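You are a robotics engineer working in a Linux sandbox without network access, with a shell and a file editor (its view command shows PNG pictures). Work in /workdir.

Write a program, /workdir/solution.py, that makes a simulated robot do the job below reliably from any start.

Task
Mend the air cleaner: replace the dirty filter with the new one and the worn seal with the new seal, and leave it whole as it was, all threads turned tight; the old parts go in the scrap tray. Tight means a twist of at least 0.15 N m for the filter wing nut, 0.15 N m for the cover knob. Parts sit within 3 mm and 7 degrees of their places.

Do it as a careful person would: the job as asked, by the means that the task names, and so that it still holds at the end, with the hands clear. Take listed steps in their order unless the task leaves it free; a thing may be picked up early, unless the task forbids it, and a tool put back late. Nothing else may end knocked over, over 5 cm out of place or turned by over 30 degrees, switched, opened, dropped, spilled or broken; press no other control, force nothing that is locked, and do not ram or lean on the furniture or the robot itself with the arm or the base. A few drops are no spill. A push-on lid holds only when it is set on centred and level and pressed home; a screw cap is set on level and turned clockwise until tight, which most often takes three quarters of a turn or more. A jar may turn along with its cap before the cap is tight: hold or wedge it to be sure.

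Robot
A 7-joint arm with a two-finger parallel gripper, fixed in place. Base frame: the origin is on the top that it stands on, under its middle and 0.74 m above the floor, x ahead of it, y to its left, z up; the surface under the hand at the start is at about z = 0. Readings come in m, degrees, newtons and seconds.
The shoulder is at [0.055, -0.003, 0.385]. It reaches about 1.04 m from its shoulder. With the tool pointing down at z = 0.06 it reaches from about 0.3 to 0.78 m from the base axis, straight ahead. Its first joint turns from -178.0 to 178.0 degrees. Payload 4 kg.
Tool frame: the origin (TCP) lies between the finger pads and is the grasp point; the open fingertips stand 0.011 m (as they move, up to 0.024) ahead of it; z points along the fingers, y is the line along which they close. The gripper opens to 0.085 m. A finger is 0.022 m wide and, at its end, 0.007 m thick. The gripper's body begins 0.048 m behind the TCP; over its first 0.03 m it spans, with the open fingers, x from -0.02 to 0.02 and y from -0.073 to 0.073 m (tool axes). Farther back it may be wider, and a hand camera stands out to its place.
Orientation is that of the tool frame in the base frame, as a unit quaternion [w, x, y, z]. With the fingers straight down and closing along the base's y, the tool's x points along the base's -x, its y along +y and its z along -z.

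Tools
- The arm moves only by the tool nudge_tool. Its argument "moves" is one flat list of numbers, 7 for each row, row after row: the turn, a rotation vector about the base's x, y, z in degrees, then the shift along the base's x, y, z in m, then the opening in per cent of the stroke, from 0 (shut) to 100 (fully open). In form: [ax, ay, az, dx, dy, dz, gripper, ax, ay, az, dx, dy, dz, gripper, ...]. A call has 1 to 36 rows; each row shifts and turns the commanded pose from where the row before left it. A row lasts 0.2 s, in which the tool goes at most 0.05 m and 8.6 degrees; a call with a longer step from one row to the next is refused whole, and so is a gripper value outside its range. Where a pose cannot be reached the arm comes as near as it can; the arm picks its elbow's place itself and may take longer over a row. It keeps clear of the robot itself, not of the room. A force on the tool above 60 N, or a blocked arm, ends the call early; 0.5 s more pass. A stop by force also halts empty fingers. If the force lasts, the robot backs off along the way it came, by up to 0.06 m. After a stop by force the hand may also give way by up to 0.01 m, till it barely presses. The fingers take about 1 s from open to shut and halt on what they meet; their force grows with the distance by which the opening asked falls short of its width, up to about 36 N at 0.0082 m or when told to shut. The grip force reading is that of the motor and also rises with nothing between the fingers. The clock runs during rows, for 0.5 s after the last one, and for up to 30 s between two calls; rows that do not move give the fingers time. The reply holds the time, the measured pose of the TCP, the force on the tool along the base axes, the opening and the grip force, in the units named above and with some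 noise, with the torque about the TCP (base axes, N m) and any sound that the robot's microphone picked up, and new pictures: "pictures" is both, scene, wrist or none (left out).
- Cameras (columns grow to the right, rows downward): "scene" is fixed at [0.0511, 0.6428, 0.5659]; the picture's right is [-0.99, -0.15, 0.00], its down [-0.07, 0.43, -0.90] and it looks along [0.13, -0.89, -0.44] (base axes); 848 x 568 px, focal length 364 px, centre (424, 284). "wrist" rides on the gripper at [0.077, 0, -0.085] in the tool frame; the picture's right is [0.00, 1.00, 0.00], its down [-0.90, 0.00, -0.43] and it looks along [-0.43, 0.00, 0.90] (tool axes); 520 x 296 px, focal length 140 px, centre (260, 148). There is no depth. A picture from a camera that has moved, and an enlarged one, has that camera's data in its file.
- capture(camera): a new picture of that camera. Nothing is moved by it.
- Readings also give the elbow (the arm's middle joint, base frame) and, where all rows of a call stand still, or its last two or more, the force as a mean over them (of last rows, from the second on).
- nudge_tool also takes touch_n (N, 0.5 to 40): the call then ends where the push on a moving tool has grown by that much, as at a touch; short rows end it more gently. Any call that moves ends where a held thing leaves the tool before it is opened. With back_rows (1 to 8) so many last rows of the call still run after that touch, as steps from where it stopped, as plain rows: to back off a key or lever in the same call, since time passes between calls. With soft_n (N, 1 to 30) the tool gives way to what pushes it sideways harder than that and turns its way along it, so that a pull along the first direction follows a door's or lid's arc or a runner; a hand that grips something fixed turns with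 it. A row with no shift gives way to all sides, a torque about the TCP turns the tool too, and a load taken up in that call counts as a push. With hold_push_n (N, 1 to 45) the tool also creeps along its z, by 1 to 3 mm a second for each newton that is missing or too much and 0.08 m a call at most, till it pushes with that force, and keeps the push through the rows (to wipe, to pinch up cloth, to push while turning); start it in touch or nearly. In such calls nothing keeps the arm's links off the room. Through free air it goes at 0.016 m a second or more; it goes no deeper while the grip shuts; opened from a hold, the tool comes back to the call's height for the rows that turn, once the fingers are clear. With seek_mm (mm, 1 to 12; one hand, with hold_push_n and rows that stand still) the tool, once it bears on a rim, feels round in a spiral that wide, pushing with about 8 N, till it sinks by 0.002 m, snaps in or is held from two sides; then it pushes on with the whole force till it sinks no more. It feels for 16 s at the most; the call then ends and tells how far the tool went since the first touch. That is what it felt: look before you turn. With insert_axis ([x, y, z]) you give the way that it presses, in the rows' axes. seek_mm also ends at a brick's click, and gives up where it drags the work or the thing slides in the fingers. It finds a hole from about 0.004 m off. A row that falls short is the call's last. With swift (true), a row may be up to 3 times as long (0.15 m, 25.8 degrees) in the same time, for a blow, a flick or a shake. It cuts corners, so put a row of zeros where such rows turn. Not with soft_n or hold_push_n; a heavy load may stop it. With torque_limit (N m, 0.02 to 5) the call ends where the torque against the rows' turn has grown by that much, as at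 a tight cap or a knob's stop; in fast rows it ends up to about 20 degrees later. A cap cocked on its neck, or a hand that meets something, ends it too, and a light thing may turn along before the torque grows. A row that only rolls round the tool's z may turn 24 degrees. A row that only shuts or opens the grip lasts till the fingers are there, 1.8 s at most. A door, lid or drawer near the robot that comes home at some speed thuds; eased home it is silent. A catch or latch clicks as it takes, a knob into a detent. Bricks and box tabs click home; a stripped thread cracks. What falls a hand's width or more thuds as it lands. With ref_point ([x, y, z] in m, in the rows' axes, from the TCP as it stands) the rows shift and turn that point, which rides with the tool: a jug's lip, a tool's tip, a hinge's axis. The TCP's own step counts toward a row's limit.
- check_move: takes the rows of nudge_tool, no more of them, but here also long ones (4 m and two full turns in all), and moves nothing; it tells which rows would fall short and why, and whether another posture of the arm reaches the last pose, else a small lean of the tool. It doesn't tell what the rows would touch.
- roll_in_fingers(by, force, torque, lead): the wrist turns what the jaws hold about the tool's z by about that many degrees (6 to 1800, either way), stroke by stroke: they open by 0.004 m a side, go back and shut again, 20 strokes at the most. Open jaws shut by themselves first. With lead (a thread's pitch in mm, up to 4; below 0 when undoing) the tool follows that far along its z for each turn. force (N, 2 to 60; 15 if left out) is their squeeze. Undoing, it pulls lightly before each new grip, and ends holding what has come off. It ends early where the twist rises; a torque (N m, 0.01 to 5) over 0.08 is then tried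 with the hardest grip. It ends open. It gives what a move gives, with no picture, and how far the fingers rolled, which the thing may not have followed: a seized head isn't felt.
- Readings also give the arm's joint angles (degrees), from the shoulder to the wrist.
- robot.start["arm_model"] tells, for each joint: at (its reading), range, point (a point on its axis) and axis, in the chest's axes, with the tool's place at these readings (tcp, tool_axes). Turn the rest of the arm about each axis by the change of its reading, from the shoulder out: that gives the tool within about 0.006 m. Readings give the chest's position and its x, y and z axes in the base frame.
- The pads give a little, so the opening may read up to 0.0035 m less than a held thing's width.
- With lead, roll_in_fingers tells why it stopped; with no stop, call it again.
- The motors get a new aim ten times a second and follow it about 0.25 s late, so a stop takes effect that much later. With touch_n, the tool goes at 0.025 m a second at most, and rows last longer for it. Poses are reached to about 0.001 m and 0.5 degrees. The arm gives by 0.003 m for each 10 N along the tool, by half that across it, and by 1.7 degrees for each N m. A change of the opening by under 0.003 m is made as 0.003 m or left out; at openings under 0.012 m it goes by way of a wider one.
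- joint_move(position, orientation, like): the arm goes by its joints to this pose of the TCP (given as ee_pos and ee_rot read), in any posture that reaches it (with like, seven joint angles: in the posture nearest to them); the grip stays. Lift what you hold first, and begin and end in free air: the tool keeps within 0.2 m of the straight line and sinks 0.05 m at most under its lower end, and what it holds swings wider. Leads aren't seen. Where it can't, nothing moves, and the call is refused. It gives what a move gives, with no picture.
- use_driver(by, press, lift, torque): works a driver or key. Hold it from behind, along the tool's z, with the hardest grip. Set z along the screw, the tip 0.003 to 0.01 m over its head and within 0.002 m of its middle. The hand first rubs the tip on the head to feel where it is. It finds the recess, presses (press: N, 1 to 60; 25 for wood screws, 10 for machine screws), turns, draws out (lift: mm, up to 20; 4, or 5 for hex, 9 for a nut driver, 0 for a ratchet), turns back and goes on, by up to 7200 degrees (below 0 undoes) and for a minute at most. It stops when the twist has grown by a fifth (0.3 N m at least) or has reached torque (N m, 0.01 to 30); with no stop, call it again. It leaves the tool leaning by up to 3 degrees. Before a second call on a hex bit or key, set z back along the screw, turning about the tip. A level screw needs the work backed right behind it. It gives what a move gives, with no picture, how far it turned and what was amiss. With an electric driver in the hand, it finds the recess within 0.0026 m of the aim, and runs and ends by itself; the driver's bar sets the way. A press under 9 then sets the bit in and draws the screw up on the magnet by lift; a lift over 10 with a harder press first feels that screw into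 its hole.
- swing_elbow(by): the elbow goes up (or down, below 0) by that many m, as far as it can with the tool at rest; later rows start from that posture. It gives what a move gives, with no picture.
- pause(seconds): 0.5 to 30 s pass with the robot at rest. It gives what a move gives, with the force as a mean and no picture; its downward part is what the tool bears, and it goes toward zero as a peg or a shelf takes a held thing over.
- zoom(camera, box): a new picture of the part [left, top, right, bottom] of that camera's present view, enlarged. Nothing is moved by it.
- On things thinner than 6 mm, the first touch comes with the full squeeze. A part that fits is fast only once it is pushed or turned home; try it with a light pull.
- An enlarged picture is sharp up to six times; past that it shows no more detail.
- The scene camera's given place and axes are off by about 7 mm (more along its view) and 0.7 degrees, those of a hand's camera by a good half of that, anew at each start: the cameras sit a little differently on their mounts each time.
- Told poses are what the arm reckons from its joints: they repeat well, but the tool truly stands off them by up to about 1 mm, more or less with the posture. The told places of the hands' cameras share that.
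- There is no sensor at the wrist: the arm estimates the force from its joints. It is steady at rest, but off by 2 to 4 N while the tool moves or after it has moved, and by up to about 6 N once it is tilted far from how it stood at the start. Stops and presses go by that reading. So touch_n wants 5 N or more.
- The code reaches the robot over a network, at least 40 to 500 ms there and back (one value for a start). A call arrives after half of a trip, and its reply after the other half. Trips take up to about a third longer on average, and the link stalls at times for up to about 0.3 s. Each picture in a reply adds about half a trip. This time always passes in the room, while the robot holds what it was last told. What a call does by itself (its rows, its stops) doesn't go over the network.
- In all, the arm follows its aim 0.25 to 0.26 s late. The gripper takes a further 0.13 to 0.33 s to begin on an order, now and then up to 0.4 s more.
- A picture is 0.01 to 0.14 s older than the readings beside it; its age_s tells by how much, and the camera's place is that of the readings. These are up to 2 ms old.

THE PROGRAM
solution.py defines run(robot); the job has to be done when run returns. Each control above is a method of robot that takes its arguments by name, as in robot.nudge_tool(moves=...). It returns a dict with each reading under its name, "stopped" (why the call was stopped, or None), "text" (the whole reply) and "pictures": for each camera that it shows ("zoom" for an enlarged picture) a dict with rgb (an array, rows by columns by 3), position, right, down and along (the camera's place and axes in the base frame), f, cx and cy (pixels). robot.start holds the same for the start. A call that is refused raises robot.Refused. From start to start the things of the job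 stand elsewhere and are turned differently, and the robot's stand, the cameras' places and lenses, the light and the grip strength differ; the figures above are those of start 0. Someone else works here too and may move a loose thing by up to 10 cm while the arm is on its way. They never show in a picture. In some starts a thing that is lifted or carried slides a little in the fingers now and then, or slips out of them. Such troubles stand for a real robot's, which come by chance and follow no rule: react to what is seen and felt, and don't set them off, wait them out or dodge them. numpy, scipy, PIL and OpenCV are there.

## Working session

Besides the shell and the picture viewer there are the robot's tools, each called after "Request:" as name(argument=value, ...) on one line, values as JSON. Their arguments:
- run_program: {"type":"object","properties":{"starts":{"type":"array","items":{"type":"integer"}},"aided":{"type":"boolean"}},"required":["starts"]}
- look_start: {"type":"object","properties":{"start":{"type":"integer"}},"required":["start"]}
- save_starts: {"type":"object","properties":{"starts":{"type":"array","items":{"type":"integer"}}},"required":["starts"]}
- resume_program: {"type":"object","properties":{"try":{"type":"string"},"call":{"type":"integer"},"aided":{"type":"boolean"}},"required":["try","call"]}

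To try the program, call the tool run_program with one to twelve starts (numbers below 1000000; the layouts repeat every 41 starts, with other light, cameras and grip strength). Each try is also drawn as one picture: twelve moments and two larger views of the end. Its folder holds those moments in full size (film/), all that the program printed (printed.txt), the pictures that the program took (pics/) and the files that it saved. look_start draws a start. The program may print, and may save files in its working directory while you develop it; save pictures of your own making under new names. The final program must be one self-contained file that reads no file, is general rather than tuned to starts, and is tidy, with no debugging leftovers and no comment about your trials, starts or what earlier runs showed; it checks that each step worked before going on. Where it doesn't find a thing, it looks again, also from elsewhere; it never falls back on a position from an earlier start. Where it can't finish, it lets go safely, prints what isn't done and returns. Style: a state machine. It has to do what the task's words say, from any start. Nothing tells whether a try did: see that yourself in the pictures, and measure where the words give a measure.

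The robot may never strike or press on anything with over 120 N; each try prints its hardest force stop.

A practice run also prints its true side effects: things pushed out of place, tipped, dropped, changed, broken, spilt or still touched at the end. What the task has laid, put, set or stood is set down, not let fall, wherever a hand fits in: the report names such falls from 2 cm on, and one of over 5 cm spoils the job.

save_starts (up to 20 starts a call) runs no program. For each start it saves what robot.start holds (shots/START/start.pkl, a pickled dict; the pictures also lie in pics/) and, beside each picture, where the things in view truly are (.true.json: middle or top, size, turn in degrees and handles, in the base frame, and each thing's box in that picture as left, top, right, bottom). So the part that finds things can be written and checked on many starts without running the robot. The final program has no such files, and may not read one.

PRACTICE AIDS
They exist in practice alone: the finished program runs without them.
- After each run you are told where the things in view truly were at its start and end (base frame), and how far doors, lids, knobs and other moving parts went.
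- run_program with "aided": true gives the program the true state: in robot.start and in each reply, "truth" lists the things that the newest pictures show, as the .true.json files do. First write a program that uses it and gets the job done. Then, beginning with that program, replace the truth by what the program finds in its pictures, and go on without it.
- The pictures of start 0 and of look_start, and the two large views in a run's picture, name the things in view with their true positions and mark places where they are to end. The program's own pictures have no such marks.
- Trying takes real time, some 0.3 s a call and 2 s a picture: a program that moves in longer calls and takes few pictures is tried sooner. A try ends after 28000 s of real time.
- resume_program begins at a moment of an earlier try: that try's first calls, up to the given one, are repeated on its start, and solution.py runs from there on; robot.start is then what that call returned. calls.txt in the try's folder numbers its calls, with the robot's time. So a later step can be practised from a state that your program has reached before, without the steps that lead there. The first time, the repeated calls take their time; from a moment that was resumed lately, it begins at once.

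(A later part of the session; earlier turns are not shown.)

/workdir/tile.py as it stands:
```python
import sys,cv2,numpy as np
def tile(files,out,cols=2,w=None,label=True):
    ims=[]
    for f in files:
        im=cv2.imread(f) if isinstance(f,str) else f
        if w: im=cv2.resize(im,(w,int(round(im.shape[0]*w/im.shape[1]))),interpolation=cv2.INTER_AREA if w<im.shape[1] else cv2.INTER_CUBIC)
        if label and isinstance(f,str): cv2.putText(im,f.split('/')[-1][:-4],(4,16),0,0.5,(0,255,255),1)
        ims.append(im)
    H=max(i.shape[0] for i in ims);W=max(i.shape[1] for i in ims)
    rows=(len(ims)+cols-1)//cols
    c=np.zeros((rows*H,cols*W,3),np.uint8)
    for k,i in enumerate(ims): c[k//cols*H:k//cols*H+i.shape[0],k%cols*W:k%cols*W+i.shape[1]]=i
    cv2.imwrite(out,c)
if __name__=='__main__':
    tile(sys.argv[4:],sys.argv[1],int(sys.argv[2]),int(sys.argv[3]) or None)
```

Request:
run_program(starts=[455,456,457,458,459,460,461,462,463,464,465,466])

```text
start 455: the program ran to its end; ended at 1214 s after 570 calls; force stops 0; side effects: none; picture: runs/094_start455/film.png
truly, at the start (base frame, m): air cleaner base middle [0.444, -0.382, 0.069], turned -59.0 degrees; new seal middle [0.772, -0.266, 0.005], turned -94.0 degrees; new filter middle [0.681, -0.307, 0.024], turned -34.0 degrees; air cleaner cover middle [0.444, -0.382, 0.079], turned -59.0 degrees; cover knob middle [0.444, -0.382, 0.139], turned -59.0 degrees; scrap tray top [0.396, -0.085, 0.004], turned -45.0 degrees
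truly, at the end (base frame, m): air cleaner base middle [0.444, -0.382, 0.069], turned -59.0 degrees; air cleaner cover middle [0.445, -0.382, 0.079], turned -59.0 degrees; cover knob middle [0.444, -0.382, 0.139], turned 94.0 degrees; dirty filter middle [0.428, -0.116, 0.028], turned -47.0 degrees; worn seal middle [0.377, -0.065, 0.009], turned -56.0 degrees; scrap tray top [0.396, -0.085, 0.004], turned -45.0 degrees; scrap tray middle [0.396, -0.085, 0.015], turned -45.0 degrees
The air cleaner is mended.

start 456: the program ran to its end; ended at 1098 s after 566 calls; force stops 0; side effects: none; picture: runs/094_start456/film.png
truly, at the start (base frame, m): air cleaner base middle [0.544, -0.29, 0.069], turned -39.0 degrees; new seal middle [0.444, -0.429, 0.005], turned -160.0 degrees; new filter middle [0.585, -0.565, 0.024], turned 162.0 degrees; air cleaner cover middle [0.544, -0.29, 0.079], turned -39.0 degrees; cover knob middle [0.544, -0.29, 0.139], turned -39.0 degrees; scrap tray top [0.361, -0.12, 0.004], turned -45.0 degrees
truly, at the end (base frame, m): air cleaner base middle [0.545, -0.29, 0.069], turned -39.0 degrees; air cleaner cover middle [0.545, -0.291, 0.079], turned -39.0 degrees; cover knob middle [0.545, -0.29, 0.139], turned 100.0 degrees; dirty filter middle [0.378, -0.166, 0.028], turned -21.0 degrees; worn seal middle [0.342, -0.102, 0.009], turned -104.0 degrees; scrap tray top [0.361, -0.12, 0.004], turned -45.0 degrees; air cleaner leaflet middle [0.718, -0.111, 0.133], turned -65.0 degrees; scrap tray middle [0.361, -0.12, 0.015], turned -45.0 degrees
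The air cleaner is mended.

start 457: the program ran to its end; ended at 1298 s after 627 calls; force stops 0; side effects: none; picture: runs/094_start457/film.png
truly, at the start (base frame, m): air cleaner base middle [0.464, -0.322, 0.069], turned -28.0 degrees; new seal middle [0.86, -0.451, 0.005], turned -123.0 degrees; new filter middle [0.639, -0.482, 0.024], turned -158.0 degrees; air cleaner cover middle [0.464, -0.322, 0.079], turned -28.0 degrees; cover knob middle [0.464, -0.322, 0.139], turned -28.0 degrees; scrap tray top [0.325, -0.085, 0.004], turned -45.0 degrees; air cleaner leaflet middle [0.595, -0.065, 0.133], turned -42.0 degrees; scrap tray middle [0.325, -0.085, 0.015], turned -45.0 degrees
truly, at the end (base frame, m): air cleaner base middle [0.464, -0.321, 0.069], turned -28.0 degrees; air cleaner cover middle [0.464, -0.322, 0.079], turned -28.0 degrees; cover knob middle [0.464, -0.321, 0.139], turned 99.0 degrees; dirty filter middle [0.342, -0.134, 0.028], turned 1.0 degrees; worn seal middle [0.306, -0.066, 0.009], turned 117.0 degrees; scrap tray top [0.325, -0.085, 0.004], turned -45.0 degrees; air cleaner leaflet middle [0.595, -0.065, 0.133], turned -42.0 degrees; scrap tray middle [0.325, -0.085, 0.015], turned -45.0 degrees
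The air cleaner is mended.

start 458: the program ran to its end; ended at 1435 s after 616 calls; force stops 0; side effects: none; picture: runs/094_start458/film.png
truly, at the start (base frame, m): air cleaner base middle [0.382, -0.326, 0.069], turned 30.0 degrees; new seal middle [0.744, -0.432, 0.005], turned -164.0 degrees; new filter middle [0.664, -0.375, 0.024], turned -146.0 degrees; air cleaner cover middle [0.382, -0.326, 0.079], turned 30.0 degrees; cover knob middle [0.382, -0.326, 0.139], turned 30.0 degrees; scrap tray top [0.396, -0.085, 0.004], turned -45.0 degrees; air cleaner leaflet middle [0.696, 0.0, 0.133], turned -46.0 degrees; scrap tray middle [0.396, -0.085, 0.015], turned -45.0 degrees
truly, at the end (base frame, m): air cleaner base middle [0.382, -0.326, 0.069], turned 30.0 degrees; air cleaner cover middle [0.382, -0.327, 0.079], turned 29.0 degrees; cover knob middle [0.382, -0.326, 0.139], turned -179.0 degrees; dirty filter middle [0.428, -0.116, 0.028], turned 43.0 degrees; worn seal middle [0.378, -0.066, 0.009], turned 34.0 degrees; scrap tray top [0.396, -0.085, 0.004], turned -45.0 degrees; scrap tray middle [0.396, -0.085, 0.015], turned -45.0 degrees
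The air cleaner is mended.

start 459: the program ran to its end; ended at 1239 s after 596 calls; force stops 0; side effects: none; picture: runs/094_start459/film.png
truly, at the start (base frame, m): air cleaner base middle [0.238, 0.59, 0.069], turned -81.0 degrees; new seal middle [0.287, 0.262, 0.005], turned -171.0 degrees; new filter middle [0.101, 0.433, 0.024], turned -140.0 degrees; air cleaner cover middle [0.238, 0.59, 0.079], turned -81.0 degrees; cover knob middle [0.238, 0.59, 0.139], turned -81.0 degrees; scrap tray top [0.516, 0.629, 0.004], turned -135.0 degrees
truly, at the end (base frame, m): air cleaner base middle [0.237, 0.59, 0.069], turned -81.0 degrees; air cleaner cover middle [0.238, 0.591, 0.079], turned -82.0 degrees; cover knob middle [0.237, 0.59, 0.139], turned 51.0 degrees; dirty filter middle [0.47, 0.611, 0.028], turned -98.0 degrees; worn seal middle [0.538, 0.65, 0.009], turned -145.0 degrees; scrap tray top [0.516, 0.629, 0.004], turned -135.0 degrees; scrap tray middle [0.516, 0.629, 0.015], turned -135.0 degrees
The air cleaner is mended.

start 460: the program ran to its end; ended at 1164 s after 572 calls; force stops 0; side effects: none; picture: runs/094_start460/film.png
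truly, at the start (base frame, m): air cleaner base middle [0.459, 0.238, 0.069], turned -87.0 degrees; new seal middle [0.643, 0.224, 0.005], turned 54.0 degrees; new filter middle [0.791, 0.313, 0.024], turned -162.0 degrees; air cleaner cover middle [0.459, 0.238, 0.079], turned -87.0 degrees; cover knob middle [0.459, 0.238, 0.139], turned -87.0 degrees; scrap tray top [0.19, 0.22, 0.004], turned 0.0 degrees; air cleaner leaflet middle [0.418, 0.505, 0.133], turned -19.0 degrees; scrap tray middle [0.19, 0.22, 0.015], turned 0.0 degrees
truly, at the end (base frame, m): air cleaner base middle [0.457, 0.239, 0.069], turned -88.0 degrees; air cleaner cover middle [0.457, 0.24, 0.079], turned -88.0 degrees; cover knob middle [0.457, 0.239, 0.139], turned 25.0 degrees; dirty filter middle [0.236, 0.244, 0.028], turned -65.0 degrees; worn seal middle [0.165, 0.224, 0.009], turned -114.0 degrees; scrap tray top [0.19, 0.22, 0.004], turned 0.0 degrees; air cleaner leaflet middle [0.418, 0.505, 0.133], turned -19.0 degrees; scrap tray middle [0.19, 0.22, 0.015], turned 0.0 degrees
The air cleaner is mended.

start 461: the program ran to its end; ended at 1266 s after 656 calls; force stops 0; side effects: none; picture: runs/094_start461/film.png
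truly, at the start (base frame, m): air cleaner base middle [0.562, -0.238, 0.069], turned -8.0 degrees; new seal middle [0.65, -0.402, 0.005], turned 178.0 degrees; new filter middle [0.603, -0.53, 0.024], turned 92.0 degrees; air cleaner cover middle [0.562, -0.238, 0.079], turned -8.0 degrees; cover knob middle [0.562, -0.238, 0.139], turned -8.0 degrees; scrap tray top [0.325, -0.085, 0.004], turned -45.0 degrees; air cleaner leaflet middle [0.69, -0.014, 0.133], turned -42.0 degrees; scrap tray middle [0.325, -0.085, 0.015], turned -45.0 degrees
truly, at the end (base frame, m): air cleaner base middle [0.561, -0.236, 0.069], turned -8.0 degrees; air cleaner cover middle [0.562, -0.237, 0.079], turned -9.0 degrees; cover knob middle [0.561, -0.236, 0.139], turned 107.0 degrees; dirty filter middle [0.37, -0.102, 0.028], turned -17.0 degrees; worn seal middle [0.287, -0.084, 0.009], turned 72.0 degrees; scrap tray top [0.325, -0.085, 0.004], turned -45.0 degrees; air cleaner leaflet middle [0.69, -0.014, 0.133], turned -42.0 degrees; scrap tray middle [0.325, -0.085, 0.015], turned -45.0 degrees
The air cleaner is mended.

start 462: the program ran to its end; ended at 1391 s after 668 calls; force stops 0; side effects: none; picture: runs/094_start462/film.png
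truly, at the start (base frame, m): air cleaner base middle [0.595, -0.208, 0.069], turned -41.0 degrees; new seal middle [0.799, -0.355, 0.005], turned -29.0 degrees; new filter middle [0.483, -0.373, 0.024], turned 40.0 degrees; air cleaner cover middle [0.595, -0.208, 0.079], turned -41.0 degrees; cover knob middle [0.595, -0.208, 0.139], turned -41.0 degrees; scrap tray top [0.396, -0.085, 0.004], turned -45.0 degrees
truly, at the end (base frame, m): air cleaner base middle [0.594, -0.207, 0.069], turned -42.0 degrees; air cleaner cover middle [0.594, -0.208, 0.079], turned -42.0 degrees; cover knob middle [0.594, -0.207, 0.139], turned 113.0 degrees; dirty filter middle [0.363, -0.052, 0.028], turned -30.0 degrees; worn seal middle [0.413, -0.101, 0.009], turned -21.0 degrees; scrap tray top [0.396, -0.085, 0.004], turned -45.0 degrees; air cleaner leaflet middle [0.764, -0.056, 0.133], turned -57.0 degrees; scrap tray middle [0.396, -0.085, 0.015], turned -45.0 degrees
The air cleaner is mended.

start 463: the program ran to its end; ended at 1111 s after 594 calls; force stops 0; side effects: none; picture: runs/094_start463/film.png
truly, at the start (base frame, m): air cleaner base middle [0.517, -0.158, 0.069], turned -13.0 degrees; new seal middle [0.805, -0.316, 0.005], turned 143.0 degrees; new filter middle [0.678, -0.287, 0.024], turned -162.0 degrees; air cleaner cover middle [0.517, -0.158, 0.079], turned -13.0 degrees; cover knob middle [0.517, -0.158, 0.139], turned -13.0 degrees; scrap tray top [0.325, -0.014, 0.004], turned -45.0 degrees
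truly, at the end (base frame, m): air cleaner base middle [0.517, -0.158, 0.069], turned -13.0 degrees; air cleaner cover middle [0.516, -0.158, 0.079], turned -13.0 degrees; cover knob middle [0.517, -0.158, 0.139], turned 116.0 degrees; dirty filter middle [0.369, -0.029, 0.028], turned 16.0 degrees; worn seal middle [0.305, 0.006, 0.009], turned -38.0 degrees; scrap tray top [0.325, -0.014, 0.004], turned -45.0 degrees; scrap tray middle [0.325, -0.014, 0.015], turned -45.0 degrees; air cleaner leaflet middle [0.733, 0.058, 0.133], turned -51.0 degrees
The air cleaner is mended.

start 464: the program ran to its end; ended at 1147 s after 598 calls; force stops 0; side effects: none; picture: runs/094_start464/film.png
truly, at the start (base frame, m): air cleaner base middle [0.481, -0.261, 0.069], turned -44.0 degrees; new seal middle [0.758, -0.559, 0.005], turned -173.0 degrees; new filter middle [0.663, -0.318, 0.024], turned 69.0 degrees; air cleaner cover middle [0.481, -0.261, 0.079], turned -44.0 degrees; cover knob middle [0.481, -0.261, 0.139], turned -44.0 degrees; scrap tray top [0.361, -0.05, 0.004], turned -45.0 degrees; scrap tray middle [0.361, -0.05, 0.015], turned -45.0 degrees; air cleaner leaflet middle [0.799, -0.093, 0.133], turned -29.0 degrees
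truly, at the end (base frame, m): air cleaner base middle [0.481, -0.26, 0.069], turned -44.0 degrees; air cleaner cover middle [0.48, -0.26, 0.079], turned -44.0 degrees; cover knob middle [0.481, -0.26, 0.139], turned 103.0 degrees; dirty filter middle [0.406, -0.066, 0.028], turned -23.0 degrees; worn seal middle [0.326, -0.015, 0.009], turned -62.0 degrees; scrap tray top [0.361, -0.049, 0.004], turned -45.0 degrees; scrap tray middle [0.361, -0.049, 0.015], turned -45.0 degrees
The air cleaner is mended.

start 465: the program ran to its end; ended at 1202 s after 626 calls; force stops 0; side effects: none; picture: runs/094_start465/film.png
truly, at the start (base frame, m): air cleaner base middle [0.208, 0.575, 0.069], turned -73.0 degrees; new seal middle [0.18, 0.264, 0.005], turned 163.0 degrees; new filter middle [0.321, 0.393, 0.024], turned -129.0 degrees; air cleaner cover middle [0.208, 0.575, 0.079], turned -73.0 degrees; cover knob middle [0.208, 0.575, 0.139], turned -73.0 degrees; scrap tray top [0.22, 0.81, 0.004], turned -90.0 degrees
truly, at the end (base frame, m): air cleaner base middle [0.208, 0.575, 0.069], turned -73.0 degrees; air cleaner cover middle [0.208, 0.576, 0.079], turned -77.0 degrees; cover knob middle [0.208, 0.575, 0.139], turned 32.0 degrees; dirty filter middle [0.22, 0.767, 0.028], turned -70.0 degrees; scrap tray middle [0.22, 0.81, 0.015], turned -90.0 degrees; air cleaner leaflet middle [0.571, 0.59, 0.133], turned -95.0 degrees
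The air cleaner is mended.

start 466: the program ran to its end; ended at 1164 s after 613 calls; force stops 0; side effects: none; picture: runs/094_start466/film.png
truly, at the start (base frame, m): air cleaner base middle [0.461, 0.2, 0.069], turned -7.0 degrees; new seal middle [0.737, 0.039, 0.005], turned 6.0 degrees; new filter middle [0.705, 0.166, 0.024], turned -125.0 degrees; air cleaner cover middle [0.461, 0.2, 0.079], turned -7.0 degrees; cover knob middle [0.461, 0.2, 0.139], turned -7.0 degrees; scrap tray top [0.19, 0.22, 0.004], turned 0.0 degrees; scrap tray middle [0.19, 0.22, 0.015], turned 0.0 degrees
truly, at the end (base frame, m): air cleaner base middle [0.461, 0.2, 0.069], turned -7.0 degrees; air cleaner cover middle [0.462, 0.199, 0.079], turned -7.0 degrees; cover knob middle [0.461, 0.2, 0.139], turned 116.0 degrees; dirty filter middle [0.237, 0.24, 0.028], turned 20.0 degrees; worn seal middle [0.167, 0.224, 0.009], turned 121.0 degrees; scrap tray top [0.19, 0.22, 0.004], turned 0.0 degrees; scrap tray middle [0.19, 0.22, 0.015], turned 0.0 degrees; air cleaner leaflet middle [0.382, 0.487, 0.133], turned -18.0 degrees
The air cleaner is mended.
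```

```bash
cd /workdir && md5sum solution.py dev/final_v13.py && for d in runs/094_start*; do echo "$d pics $(ls $d/pics/*.png $d/pics/*.jpg 2>/dev/null | wc -l) calls $(wc -l < $d/calls.txt) printed: $(tr '\n' '|' < $d/printed.txt | cut -c1-400)"; done; cat dev/inner.py; python dev/inner.py view/a.jpg runs/094_start*; ls -la view/a.jpg; ls runs/094_start465 runs/094_start465/film
```

```text
6a4db353798e6e9235bd87fd8e4d7cbb  solution.py
6a4db353798e6e9235bd87fd8e4d7cbb  dev/final_v13.py
runs/094_start455 pics 64 calls 570 printed: The air cleaner is mended.|
runs/094_start456 pics 64 calls 566 printed: The air cleaner is mended.|
runs/094_start457 pics 68 calls 627 printed: The air cleaner is mended.|
runs/094_start458 pics 64 calls 616 printed: The air cleaner is mended.|
runs/094_start459 pics 64 calls 596 printed: The air cleaner is mended.|
runs/094_start460 pics 64 calls 572 printed: The air cleaner is mended.|
runs/094_start461 pics 64 calls 656 printed: The air cleaner is mended.|
runs/094_start462 pics 68 calls 668 printed: The air cleaner is mended.|
runs/094_start463 pics 64 calls 594 printed: The air cleaner is mended.|
runs/094_start464 pics 69 calls 598 printed: The air cleaner is mended.|
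runs/094_start465 pics 64 calls 626 printed: The air cleaner is mended.|
runs/094_start466 pics 64 calls 613 printed: The air cleaner is mended.|
import sys, glob, cv2, json, numpy as np
sys.path.insert(0, '/workdir')
from tile import tile
out, runs = sys.argv[1], sys.argv[2:]
ims = []
for r in runs:
    fs = sorted(glob.glob(r + '/pics/*_zoom.png'), key=lambda f: int(f.split('/')[-1].split('_')[0]))
    green = nut = None
    for f in fs:
        im = cv2.imread(f).astype(float); h, w = im.shape[:2]
        c = im[h // 2 - h // 5:h // 2 + h // 5, w // 2 - h // 5:w // 2 + h // 5]
        b, g, rr = c[..., 0], c[..., 1], c[..., 2]
        if ((g > 1.3 * rr) & (g > 1.1 * b)).mean() > .2: green = f
        orange = (rr > 1.5 * g) & (g > 1.35 * b); yellow = (rr < 1.45 * g) & (g > 1.35 * b) & (rr > g * .95)
        if orange.mean() > .3 and yellow.mean() > .02: nut = f
    for f in (green, nut, fs[-1]):
        im = cv2.imread(f); h, w = im.shape[:2]
        im = cv2.resize(im[:, (w - h) // 2:(w + h) // 2], (250, 250), interpolation=cv2.INTER_AREA)
        cv2.putText(im, r[-3:] + ' ' + f.split('/')[-1][:3], (3, 15), 0, .55, (0, 255, 255), 1, cv2.LINE_AA); ims.append(im)
    print(r, len(glob.glob(r + '/pics/*.png')), 'pictures')
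tile(ims, out, 6)
runs/094_start455 64 pictures
runs/094_start456 64 pictures
runs/094_start457 68 pictures
runs/094_start458 64 pictures
runs/094_start459 64 pictures
runs/094_start460 64 pictures
runs/094_start461 64 pictures
runs/094_start462 68 pictures
runs/094_start463 64 pictures
runs/094_start464 69 pictures
runs/094_start465 64 pictures
runs/094_start466 64 pictures
-rw-r--r-- 1 agent agent 604164 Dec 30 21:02 view/a.jpg
runs/094_start465:
calls.txt
film
film.png
pics
printed.txt
solution.py

runs/094_start465/film:
00_0s.png
01_36s.png
02_86s.png
03_130s.png
04_195s.png
05_269s.png
06_423s.png
07_582s.png
08_720s.png
09_846s.png
10_1041s.png
11_1202s.png
```

```bash
cd /workdir && cat dev/extra3.py; cat dev/probe_twist2.py; tail -25 runs/094_start458/calls.txt | cut -c1-220
```

```text
import sys, glob, cv2, numpy as np
out, runs = sys.argv[1], sys.argv[2:]
rows = []
for r in runs:
    fs = sorted(glob.glob(r + '/pics/*.png'), key=lambda f: int(f.split('/')[-1].split('_')[0]))[14:]
    ims = []
    for f in fs:
        im = cv2.imread(f); h, w = im.shape[:2]
        if 'zoom' in f: im = im[:, (w - h) // 2 - h // 8:(w + h) // 2 + h // 8]
        im = cv2.resize(im, (125, 100), interpolation=cv2.INTER_AREA)
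        cv2.putText(im, f.split('/')[-1][:3], (2, 11), 0, .4, (0, 255, 255), 1, cv2.LINE_AA); ims.append(im)
    tag = np.zeros((100, 125, 3), np.uint8); cv2.putText(tag, r[-3:], (20, 60), 0, 1.2, (255, 255, 255), 2); ims.insert(0, tag)
    ims += [tag * 0] * (-len(ims) % 15)
    rows += [np.hstack(ims[i:i + 15]) for i in range(0, len(ims), 15)]
cv2.imwrite(out, np.vstack(rows))
import numpy as np
def run(robot):
    s = robot.start
    print("at resume:", s["torque"], s["force"], s["ee_pos"], s["joint angles"], "width", s["width"], "grip", s["finger_force"])
    def yaws():
        T = {t["name"]: t for t in robot.capture(camera="wrist")["truth"]}
        return [(T[n]["yaw"], T[n]["centre"][2]) for n in ("air cleaner base", "cover knob") if n in T]
    print(yaws())
    g = max(0, (s["width"] - 0.01) / 0.085 * 100)
    rs = [robot.nudge_tool(moves=[0, 0, -3, 0, 0, 0, g]) for k in range(N)]
    print("shut", [r["torque"][2] for r in rs], yaws()); print("  F", [r["force"] for r in rs[::4]])
    robot.nudge_tool(moves=[0, 0, 0, 0, 0, 0, 60])
    print("open cw ", [robot.nudge_tool(moves=[0, 0, -3, 0, 0, 0, 60])["torque"][2] for d in range(12)])
    print("open ccw", [robot.nudge_tool(moves=[0, 0, 3, 0, 0, 0, 60])["torque"][2] for d in range(12)])
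592 1378.1 s nudge_tool
593 1386.0 s nudge_tool
594 1387.7 s nudge_tool
595 1391.6 s nudge_tool
596 1393.8 s nudge_tool
597 1400.5 s nudge_tool
598 1402.2 s nudge_tool
599 1405.8 s nudge_tool
600 1407.8 s nudge_tool
601 1409.5 s nudge_tool
602 1411.1 s nudge_tool
603 1412.6 s nudge_tool
604 1414.1 s nudge_tool
605 1415.6 s nudge_tool
606 1417.1 s nudge_tool
607 1418.5 s nudge_tool
608 1419.9 s nudge_tool
609 1421.3 s nudge_tool
610 1423.2 s nudge_tool
611 1425.0 s nudge_tool
612 1425.8 s check_move
613 1427.6 s nudge_tool
614 1430.6 s nudge_tool
615 1431.2 s zoom
616 1434.6 s nudge_tool
```

View /workdir/view/a.jpg

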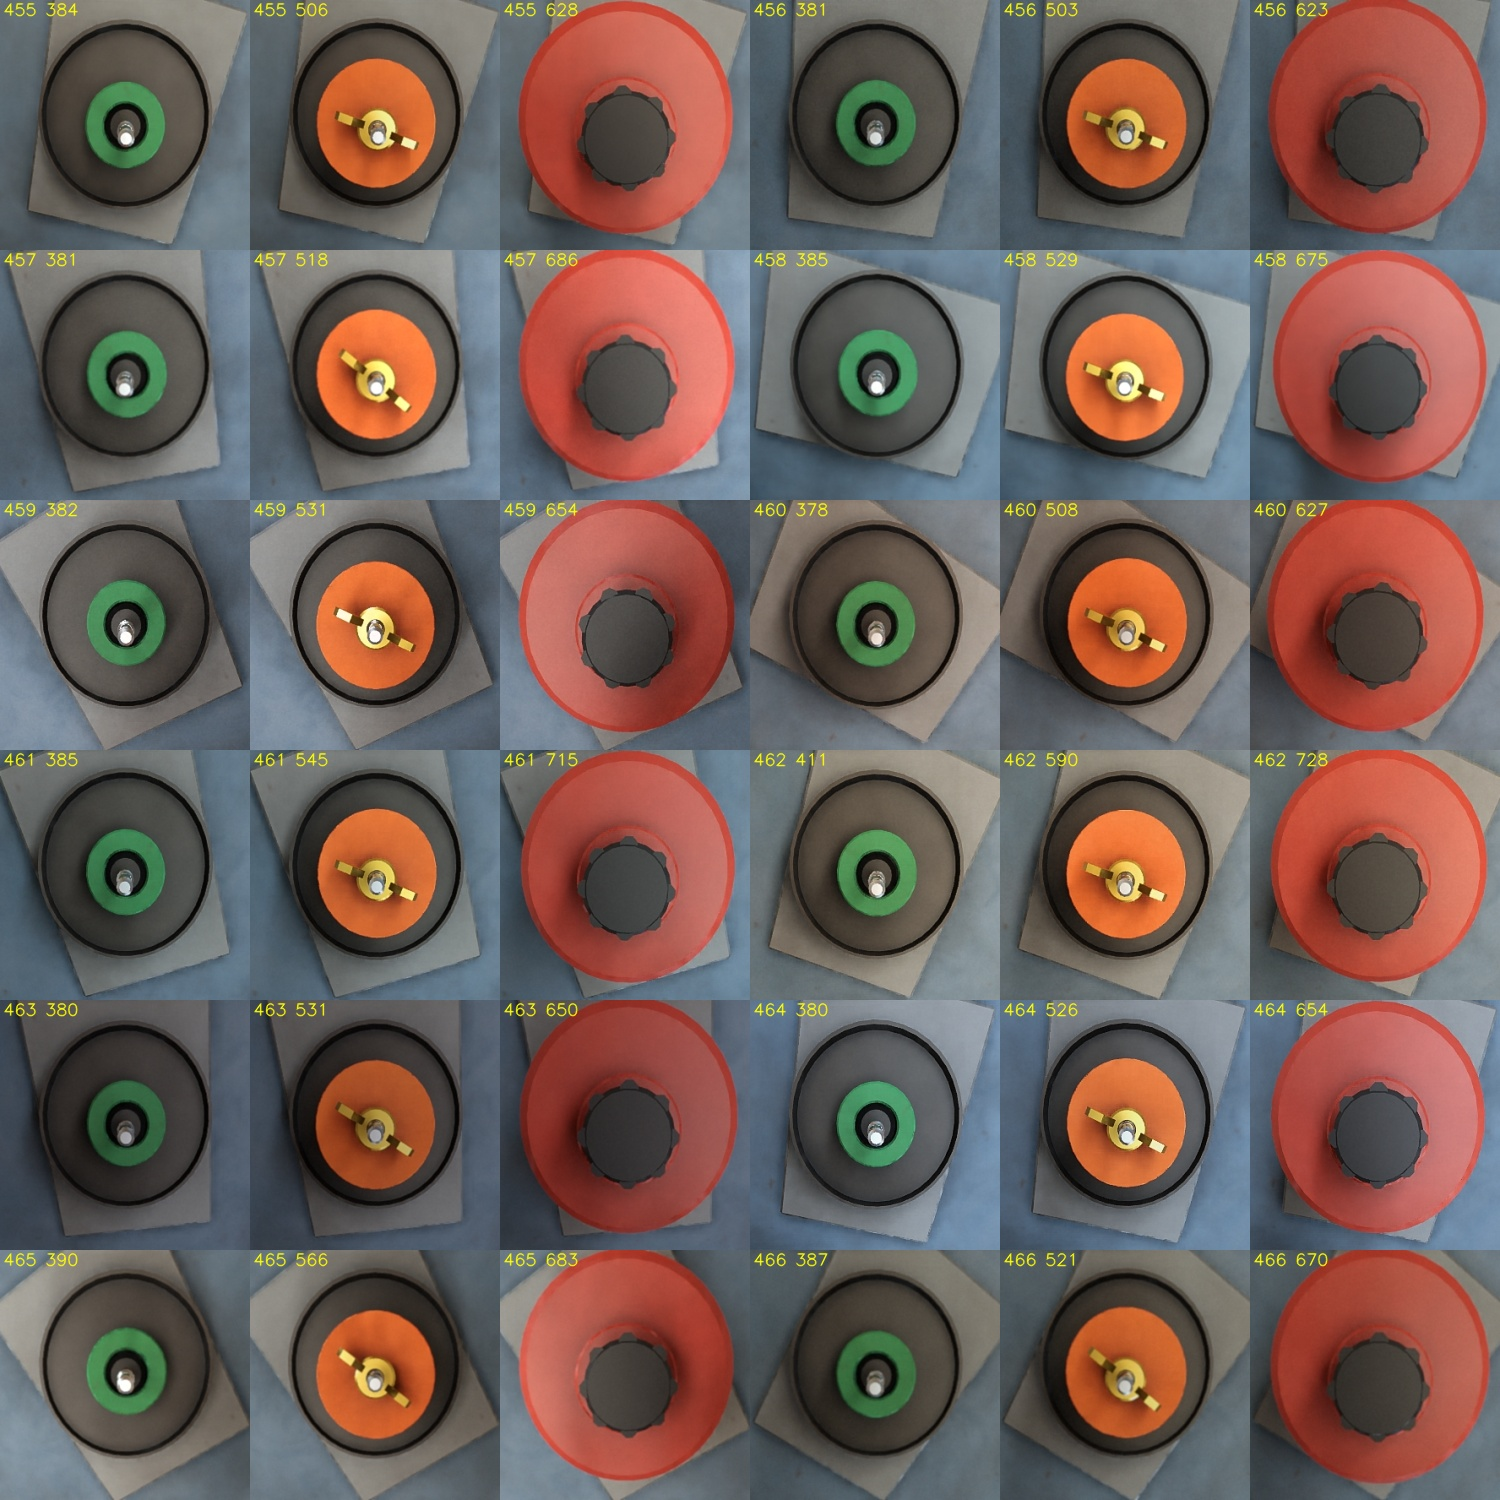

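```bash
cd /workdir && python dev/extra3.py view/b.jpg runs/094_start457 runs/094_start462 runs/094_start464 && ls -la view/b.jpg
```

```text
-rw-r--r-- 1 agent agent 799779 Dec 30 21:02 view/b.jpg
```

View /workdir/runs/094_start465/film.png

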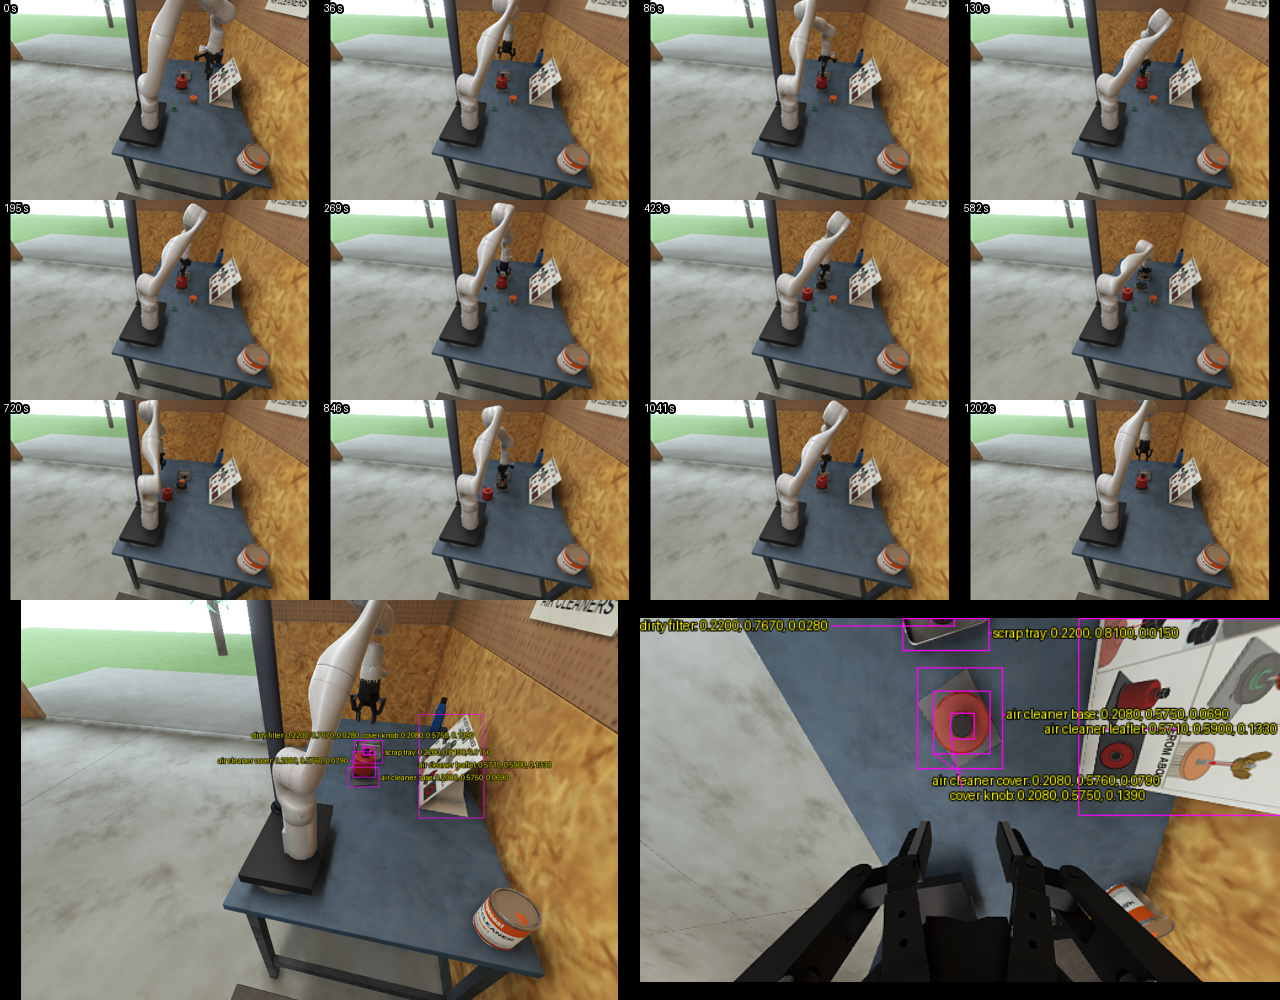

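```bash
cd /workdir && python dev/extra3.py view/c.jpg runs/094_start465 && ls runs/094_start465/pics/*.png | sed 's/.*\///' | sort -n | tr '\n' ' '
```

```text
000_scene.png 000_wrist.png 006_wrist.png 007_scene.png 011_wrist.png 014_wrist.png 017_wrist.png 022_wrist.png 027_zoom.png 032_zoom.png 035_zoom.png 039_zoom.png 043_zoom.png 050_wrist.png 051_zoom.png 054_wrist.png 055_zoom.png 060_wrist.png 067_zoom.png 149_zoom.png 155_zoom.png 161_wrist.png 167_zoom.png 182_zoom.png 189_zoom.png 195_wrist.png 200_zoom.png 270_zoom.png 277_zoom.png 282_wrist.png 287_zoom.png 302_zoom.png 309_zoom.png 314_wrist.png 317_wrist.png 323_zoom.png 339_zoom.png 347_zoom.png 352_wrist.png 357_zoom.png 365_zoom.png 371_zoom.png 377_zoom.png 387_zoom.png 390_zoom.png 395_zoom.png 400_zoom.png 405_zoom.png 423_zoom.png 426_zoom.png 433_zoom.png 438_zoom.png 442_zoom.png 564_zoom.png 566_zoom.png 571_zoom.png 576_zoom.png 582_zoom.png 599_zoom.png 602_zoom.png 607_zoom.png 612_zoom.png 617_zoom.png 683_zoom.png 
```

View /workdir/view/c.jpg

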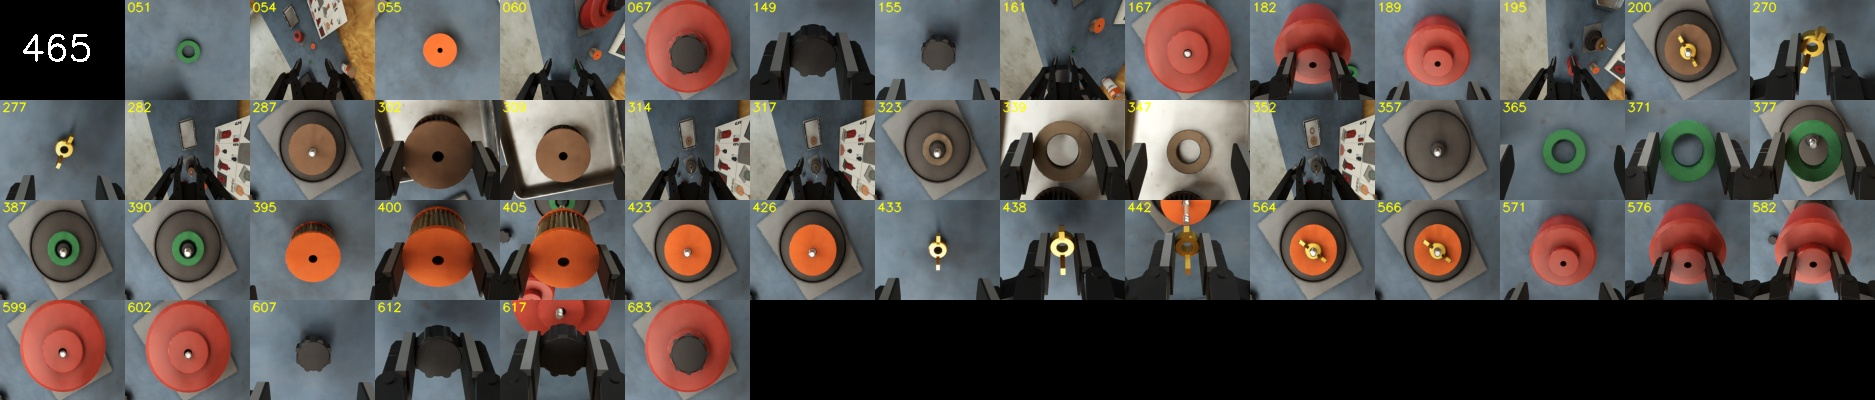

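View /workdir/view/b.jpg

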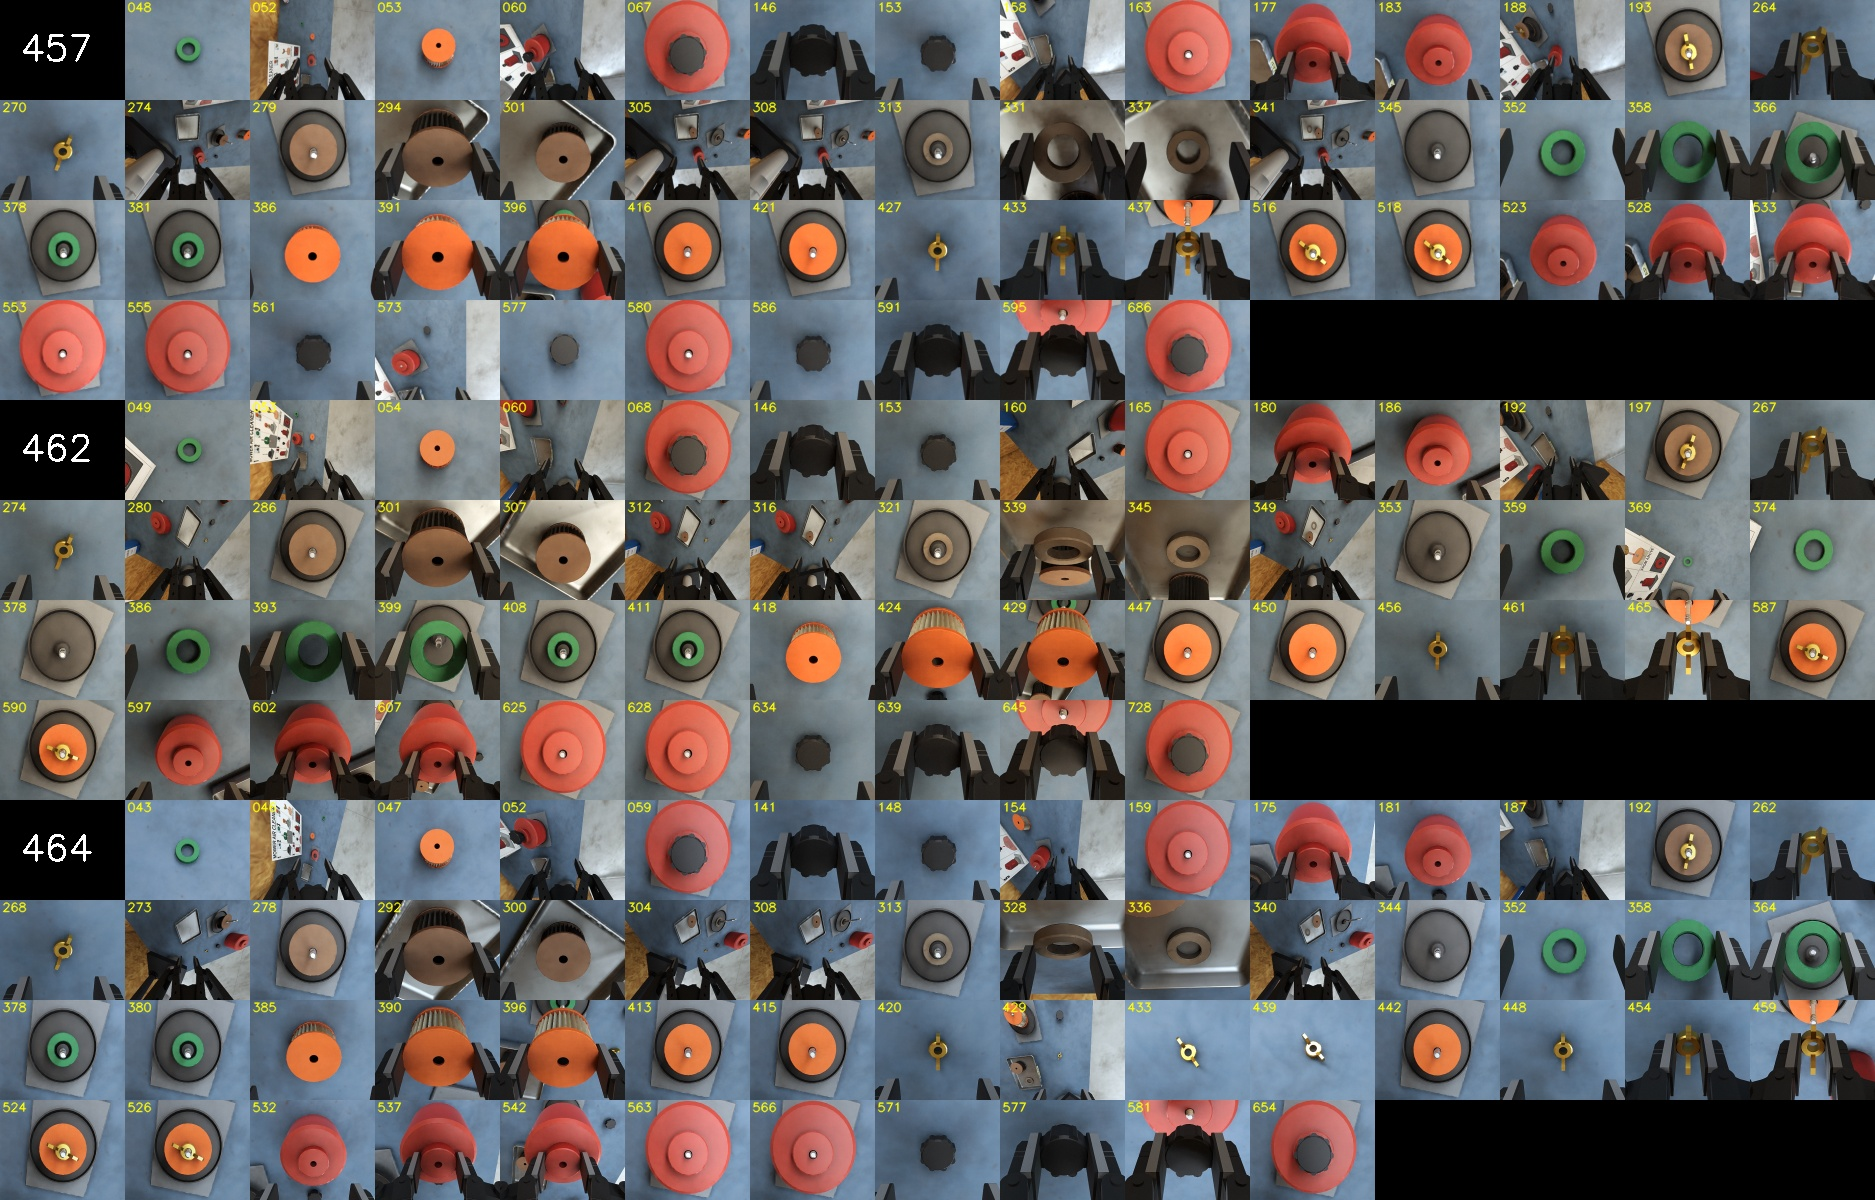

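```bash
cd /workdir && python - <<'EOF'
import glob
for d in sorted(glob.glob('runs/094_start*')):
    L = [l.split() for l in open(d + '/calls.txt')]
    L = [(int(l[0]), float(l[1]), l[3]) for l in L if l[0].isdigit()]
    z = [n for n, t, k in L if k in ('zoom', 'capture')]
    gaps = [(a, b, b - a) for a, b in zip(z, z[1:]) if b - a > 45]
    print(d[-3:], gaps)
EOF
echo; awk '$1>=492 && $1<=512' runs/094_start465/calls.txt; echo; tail -22 runs/094_start461/calls.txt
```

```text
455 [(55, 119, 64), (166, 227, 61), (384, 449, 65), (505, 569, 64)]
456 [(54, 118, 64), (165, 227, 62), (383, 446, 63), (499, 565, 66)]
457 [(55, 117, 62), (159, 222, 63), (386, 461, 75), (538, 626, 88)]
458 [(58, 120, 62), (161, 226, 65), (383, 469, 86), (523, 615, 92)]
459 [(50, 113, 63), (162, 223, 61), (387, 473, 86), (528, 595, 67)]
460 [(56, 118, 62), (162, 223, 61), (388, 453, 65), (507, 571, 64)]
461 [(55, 116, 61), (161, 224, 63), (392, 489, 97), (544, 655, 111)]
462 [(54, 116, 62), (162, 224, 62), (413, 530, 117), (586, 667, 81)]
463 [(54, 117, 63), (163, 225, 62), (383, 475, 92), (530, 593, 63)]
464 [(50, 114, 64), (160, 222, 62), (410, 471, 61), (527, 597, 70)]
465 [(56, 120, 64), (167, 229, 62), (393, 510, 117), (561, 625, 64)]
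466 [(52, 113, 61), (156, 220, 64), (389, 466, 77), (518, 612, 94)]

492 940.9 s nudge_tool
493 941.9 s nudge_tool
494 943.0 s nudge_tool
495 944.4 s nudge_tool
496 945.2 s nudge_tool
497 946.8 s nudge_tool
498 948.3 s nudge_tool
499 949.7 s nudge_tool
500 953.5 s nudge_tool
501 955.1 s nudge_tool
502 958.0 s nudge_tool
503 959.3 s nudge_tool
504 960.3 s nudge_tool
505 961.7 s nudge_tool
506 963.5 s nudge_tool
507 963.7 s check_move
508 965.4 s nudge_tool
509 967.7 s swing_elbow
510 967.8 s zoom
511 968.2 s check_move
512 968.4 s zoom

635 1226.2 s nudge_tool
636 1227.7 s nudge_tool
637 1229.5 s nudge_tool
638 1231.0 s nudge_tool
639 1234.4 s nudge_tool
640 1236.1 s nudge_tool
641 1242.2 s nudge_tool
642 1243.6 s nudge_tool
643 1247.1 s nudge_tool
644 1248.8 s nudge_tool
645 1250.5 s nudge_tool
646 1251.8 s nudge_tool
647 1253.0 s nudge_tool
648 1254.0 s nudge_tool
649 1255.5 s nudge_tool
650 1256.9 s nudge_tool
651 1257.1 s check_move
652 1258.4 s nudge_tool
653 1261.1 s nudge_tool
654 1262.8 s swing_elbow
655 1263.0 s zoom
656 1265.9 s nudge_tool
```

```bash
cd /workdir && cat > dev/probe_twist3.py <<'EOF'
import numpy as np
from scipy.spatial.transform import Rotation as Ro
def yaw(r):
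    w, x, y, z = r["ee_rot"]
    M = Ro.from_quat([x, y, z, w]).as_matrix()
    return np.degrees(np.arctan2(-M[0, 1], M[1, 1]))
def run(robot):
    s = robot.start
    print("at resume: torque", s["torque"][2], "width", s["width"], "grip", s["finger_force"], "z", s["ee_pos"][2])
    g = max(0, (s["width"] - 0.01) / 0.085 * 100)
    o = min(100, (s["width"] + 0.025) / 0.085 * 100)
    r = robot.nudge_tool(moves=[0, 0, 0, 0, 0, 0, o])
    print("spring-back", round((yaw(s) - yaw(r) + 180) % 360 - 180, 2), "deg; torque open", r["torque"][2])
    robot.nudge_tool(moves=[0, 0, 0, 0, 0, 0, g])
    rs = [robot.nudge_tool(moves=[0, 0, -2, 0, 0, 0, g]) for k in range(7)]
    print("gripped again, turning on", [r["torque"][2] for r in rs])
    r = robot.nudge_tool(moves=[0, 0, 0, 0, 0, 0, o])
    print("spring-back", round((yaw(rs[-1]) - yaw(r) + 180) % 360 - 180, 2))
    print("open, turning on", [robot.nudge_tool(moves=[0, 0, -2, 0, 0, 0, o])["torque"][2] for d in range(7)])
EOF
cp dev/probe_twist3.py solution.py
```

```text
(no output)
```

Request:
resume_program(try="runs/094_start465", call=505)

```text
start 465: the program ran to its end; ended at 978 s after 17 calls; force stops 0; side effects: none; picture: runs/095_start465/film.png
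truly, at the start (base frame, m): air cleaner base middle [0.208, 0.575, 0.069], turned -73.0 degrees; new seal middle [0.18, 0.264, 0.005], turned 163.0 degrees; new filter middle [0.321, 0.393, 0.024], turned -129.0 degrees; air cleaner cover middle [0.208, 0.575, 0.079], turned -73.0 degrees; cover knob middle [0.208, 0.575, 0.139], turned -73.0 degrees; scrap tray top [0.22, 0.81, 0.004], turned -90.0 degrees
truly, at the end (base frame, m): air cleaner base middle [0.208, 0.575, 0.069], turned -73.0 degrees; new filter middle [0.208, 0.574, 0.064], turned -111.0 degrees; air cleaner cover middle [0.1, 0.4, 0.049], turned -64.0 degrees; filter wing nut middle [0.208, 0.575, 0.096], turned -50.0 degrees; dirty filter middle [0.22, 0.767, 0.028], turned -70.0 degrees; scrap tray middle [0.22, 0.81, 0.015], turned -90.0 degrees; air cleaner leaflet middle [0.571, 0.59, 0.133], turned -95.0 degrees
at resume: torque -0.13 width 0.0492 grip 0.1 z 0.1141
spring-back 0.0 deg; torque open -0.13
gripped again, turning on [-0.08, -0.05, -0.08, -0.17, -0.08, -0.1, -0.04]
spring-back 0.0
open, turning on [-0.08, -0.1, -0.03, -0.07, -0.02, -0.03, -0.03]
```

Request:
resume_program(try="runs/094_start461", call=649)

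```text
start 461: the program ran to its end; ended at 1272 s after 17 calls; force stops 0; side effects: none; picture: runs/096_start461/film.png
truly, at the start (base frame, m): air cleaner base middle [0.562, -0.238, 0.069], turned -8.0 degrees; new seal middle [0.65, -0.402, 0.005], turned 178.0 degrees; new filter middle [0.603, -0.53, 0.024], turned 92.0 degrees; air cleaner cover middle [0.562, -0.238, 0.079], turned -8.0 degrees; cover knob middle [0.562, -0.238, 0.139], turned -8.0 degrees; scrap tray top [0.325, -0.085, 0.004], turned -45.0 degrees; air cleaner leaflet middle [0.69, -0.014, 0.133], turned -42.0 degrees; scrap tray middle [0.325, -0.085, 0.015], turned -45.0 degrees
truly, at the end (base frame, m): air cleaner base middle [0.561, -0.236, 0.069], turned -8.0 degrees; air cleaner cover middle [0.562, -0.237, 0.079], turned -9.0 degrees; cover knob middle [0.561, -0.236, 0.139], turned 107.0 degrees; dirty filter middle [0.37, -0.102, 0.028], turned -17.0 degrees; worn seal middle [0.287, -0.084, 0.009], turned 72.0 degrees; scrap tray top [0.325, -0.085, 0.004], turned -45.0 degrees; air cleaner leaflet middle [0.69, -0.014, 0.133], turned -42.0 degrees; scrap tray middle [0.325, -0.085, 0.015], turned -45.0 degrees
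at resume: torque 0.13 width 0.0504 grip 0.0 z 0.1592
spring-back 0.0 deg; torque open 0.13
gripped again, turning on [0.17, 0.19, 0.26, 0.05, 0.22, 0.11, -0.01]
spring-back 0.0
open, turning on [0.07, 0.17, 0.05, -0.05, 0.05, -0.02, 0.05]
```

```bash
cd /workdir && cp dev/final_v13.py solution.py && md5sum solution.py runs/094_start455/solution.py
```

```text
6a4db353798e6e9235bd87fd8e4d7cbb  solution.py
6a4db353798e6e9235bd87fd8e4d7cbb  runs/094_start455/solution.py
```

```bash
cd /workdir && cat > dev/probe_twist4.py <<'EOF'
import numpy as np
from scipy.spatial.transform import Rotation as Ro
def yaw(r):
    w, x, y, z = r["ee_rot"]
    M = Ro.from_quat([x, y, z, w]).as_matrix()
    return np.degrees(np.arctan2(-M[0, 1], M[1, 1]))
def run(robot):
    s = robot.start
    o = s["width"] / 0.085 * 100
    g = 10 if s["ee_pos"][2] < 0.13 else 23
    def turned():
        T = {t["name"]: t for t in robot.capture(camera="wrist")["truth"]}
        return [(n, T[n]["yaw"]) for n in ("air cleaner base", "filter wing nut", "cover knob") if n in T]
    print("before", turned())
    r = robot.nudge_tool(moves=[0, 0, 0, 0, 0, 0, g])
    print("gripped: width", r["width"], "grip", r["finger_force"], "torque", r["torque"][2])
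    rs = []
    for k in range(8):
        rs.append(robot.nudge_tool(moves=[0, 0, -2, 0, 0, 0, g]))
        print(" step", k + 1, "torque", rs[-1]["torque"][2], turned() if k % 2 else "")
    r = robot.nudge_tool(moves=[0, 0, 0, 0, 0, 0, o])
    print("spring-back", round((yaw(rs[-1]) - yaw(r) + 180) % 360 - 180, 2))
    print("open, turning on", [robot.nudge_tool(moves=[0, 0, -2, 0, 0, 0, o])["torque"][2] for d in range(7)])
EOF
cp dev/probe_twist4.py solution.py
```

```text
(no output)
```

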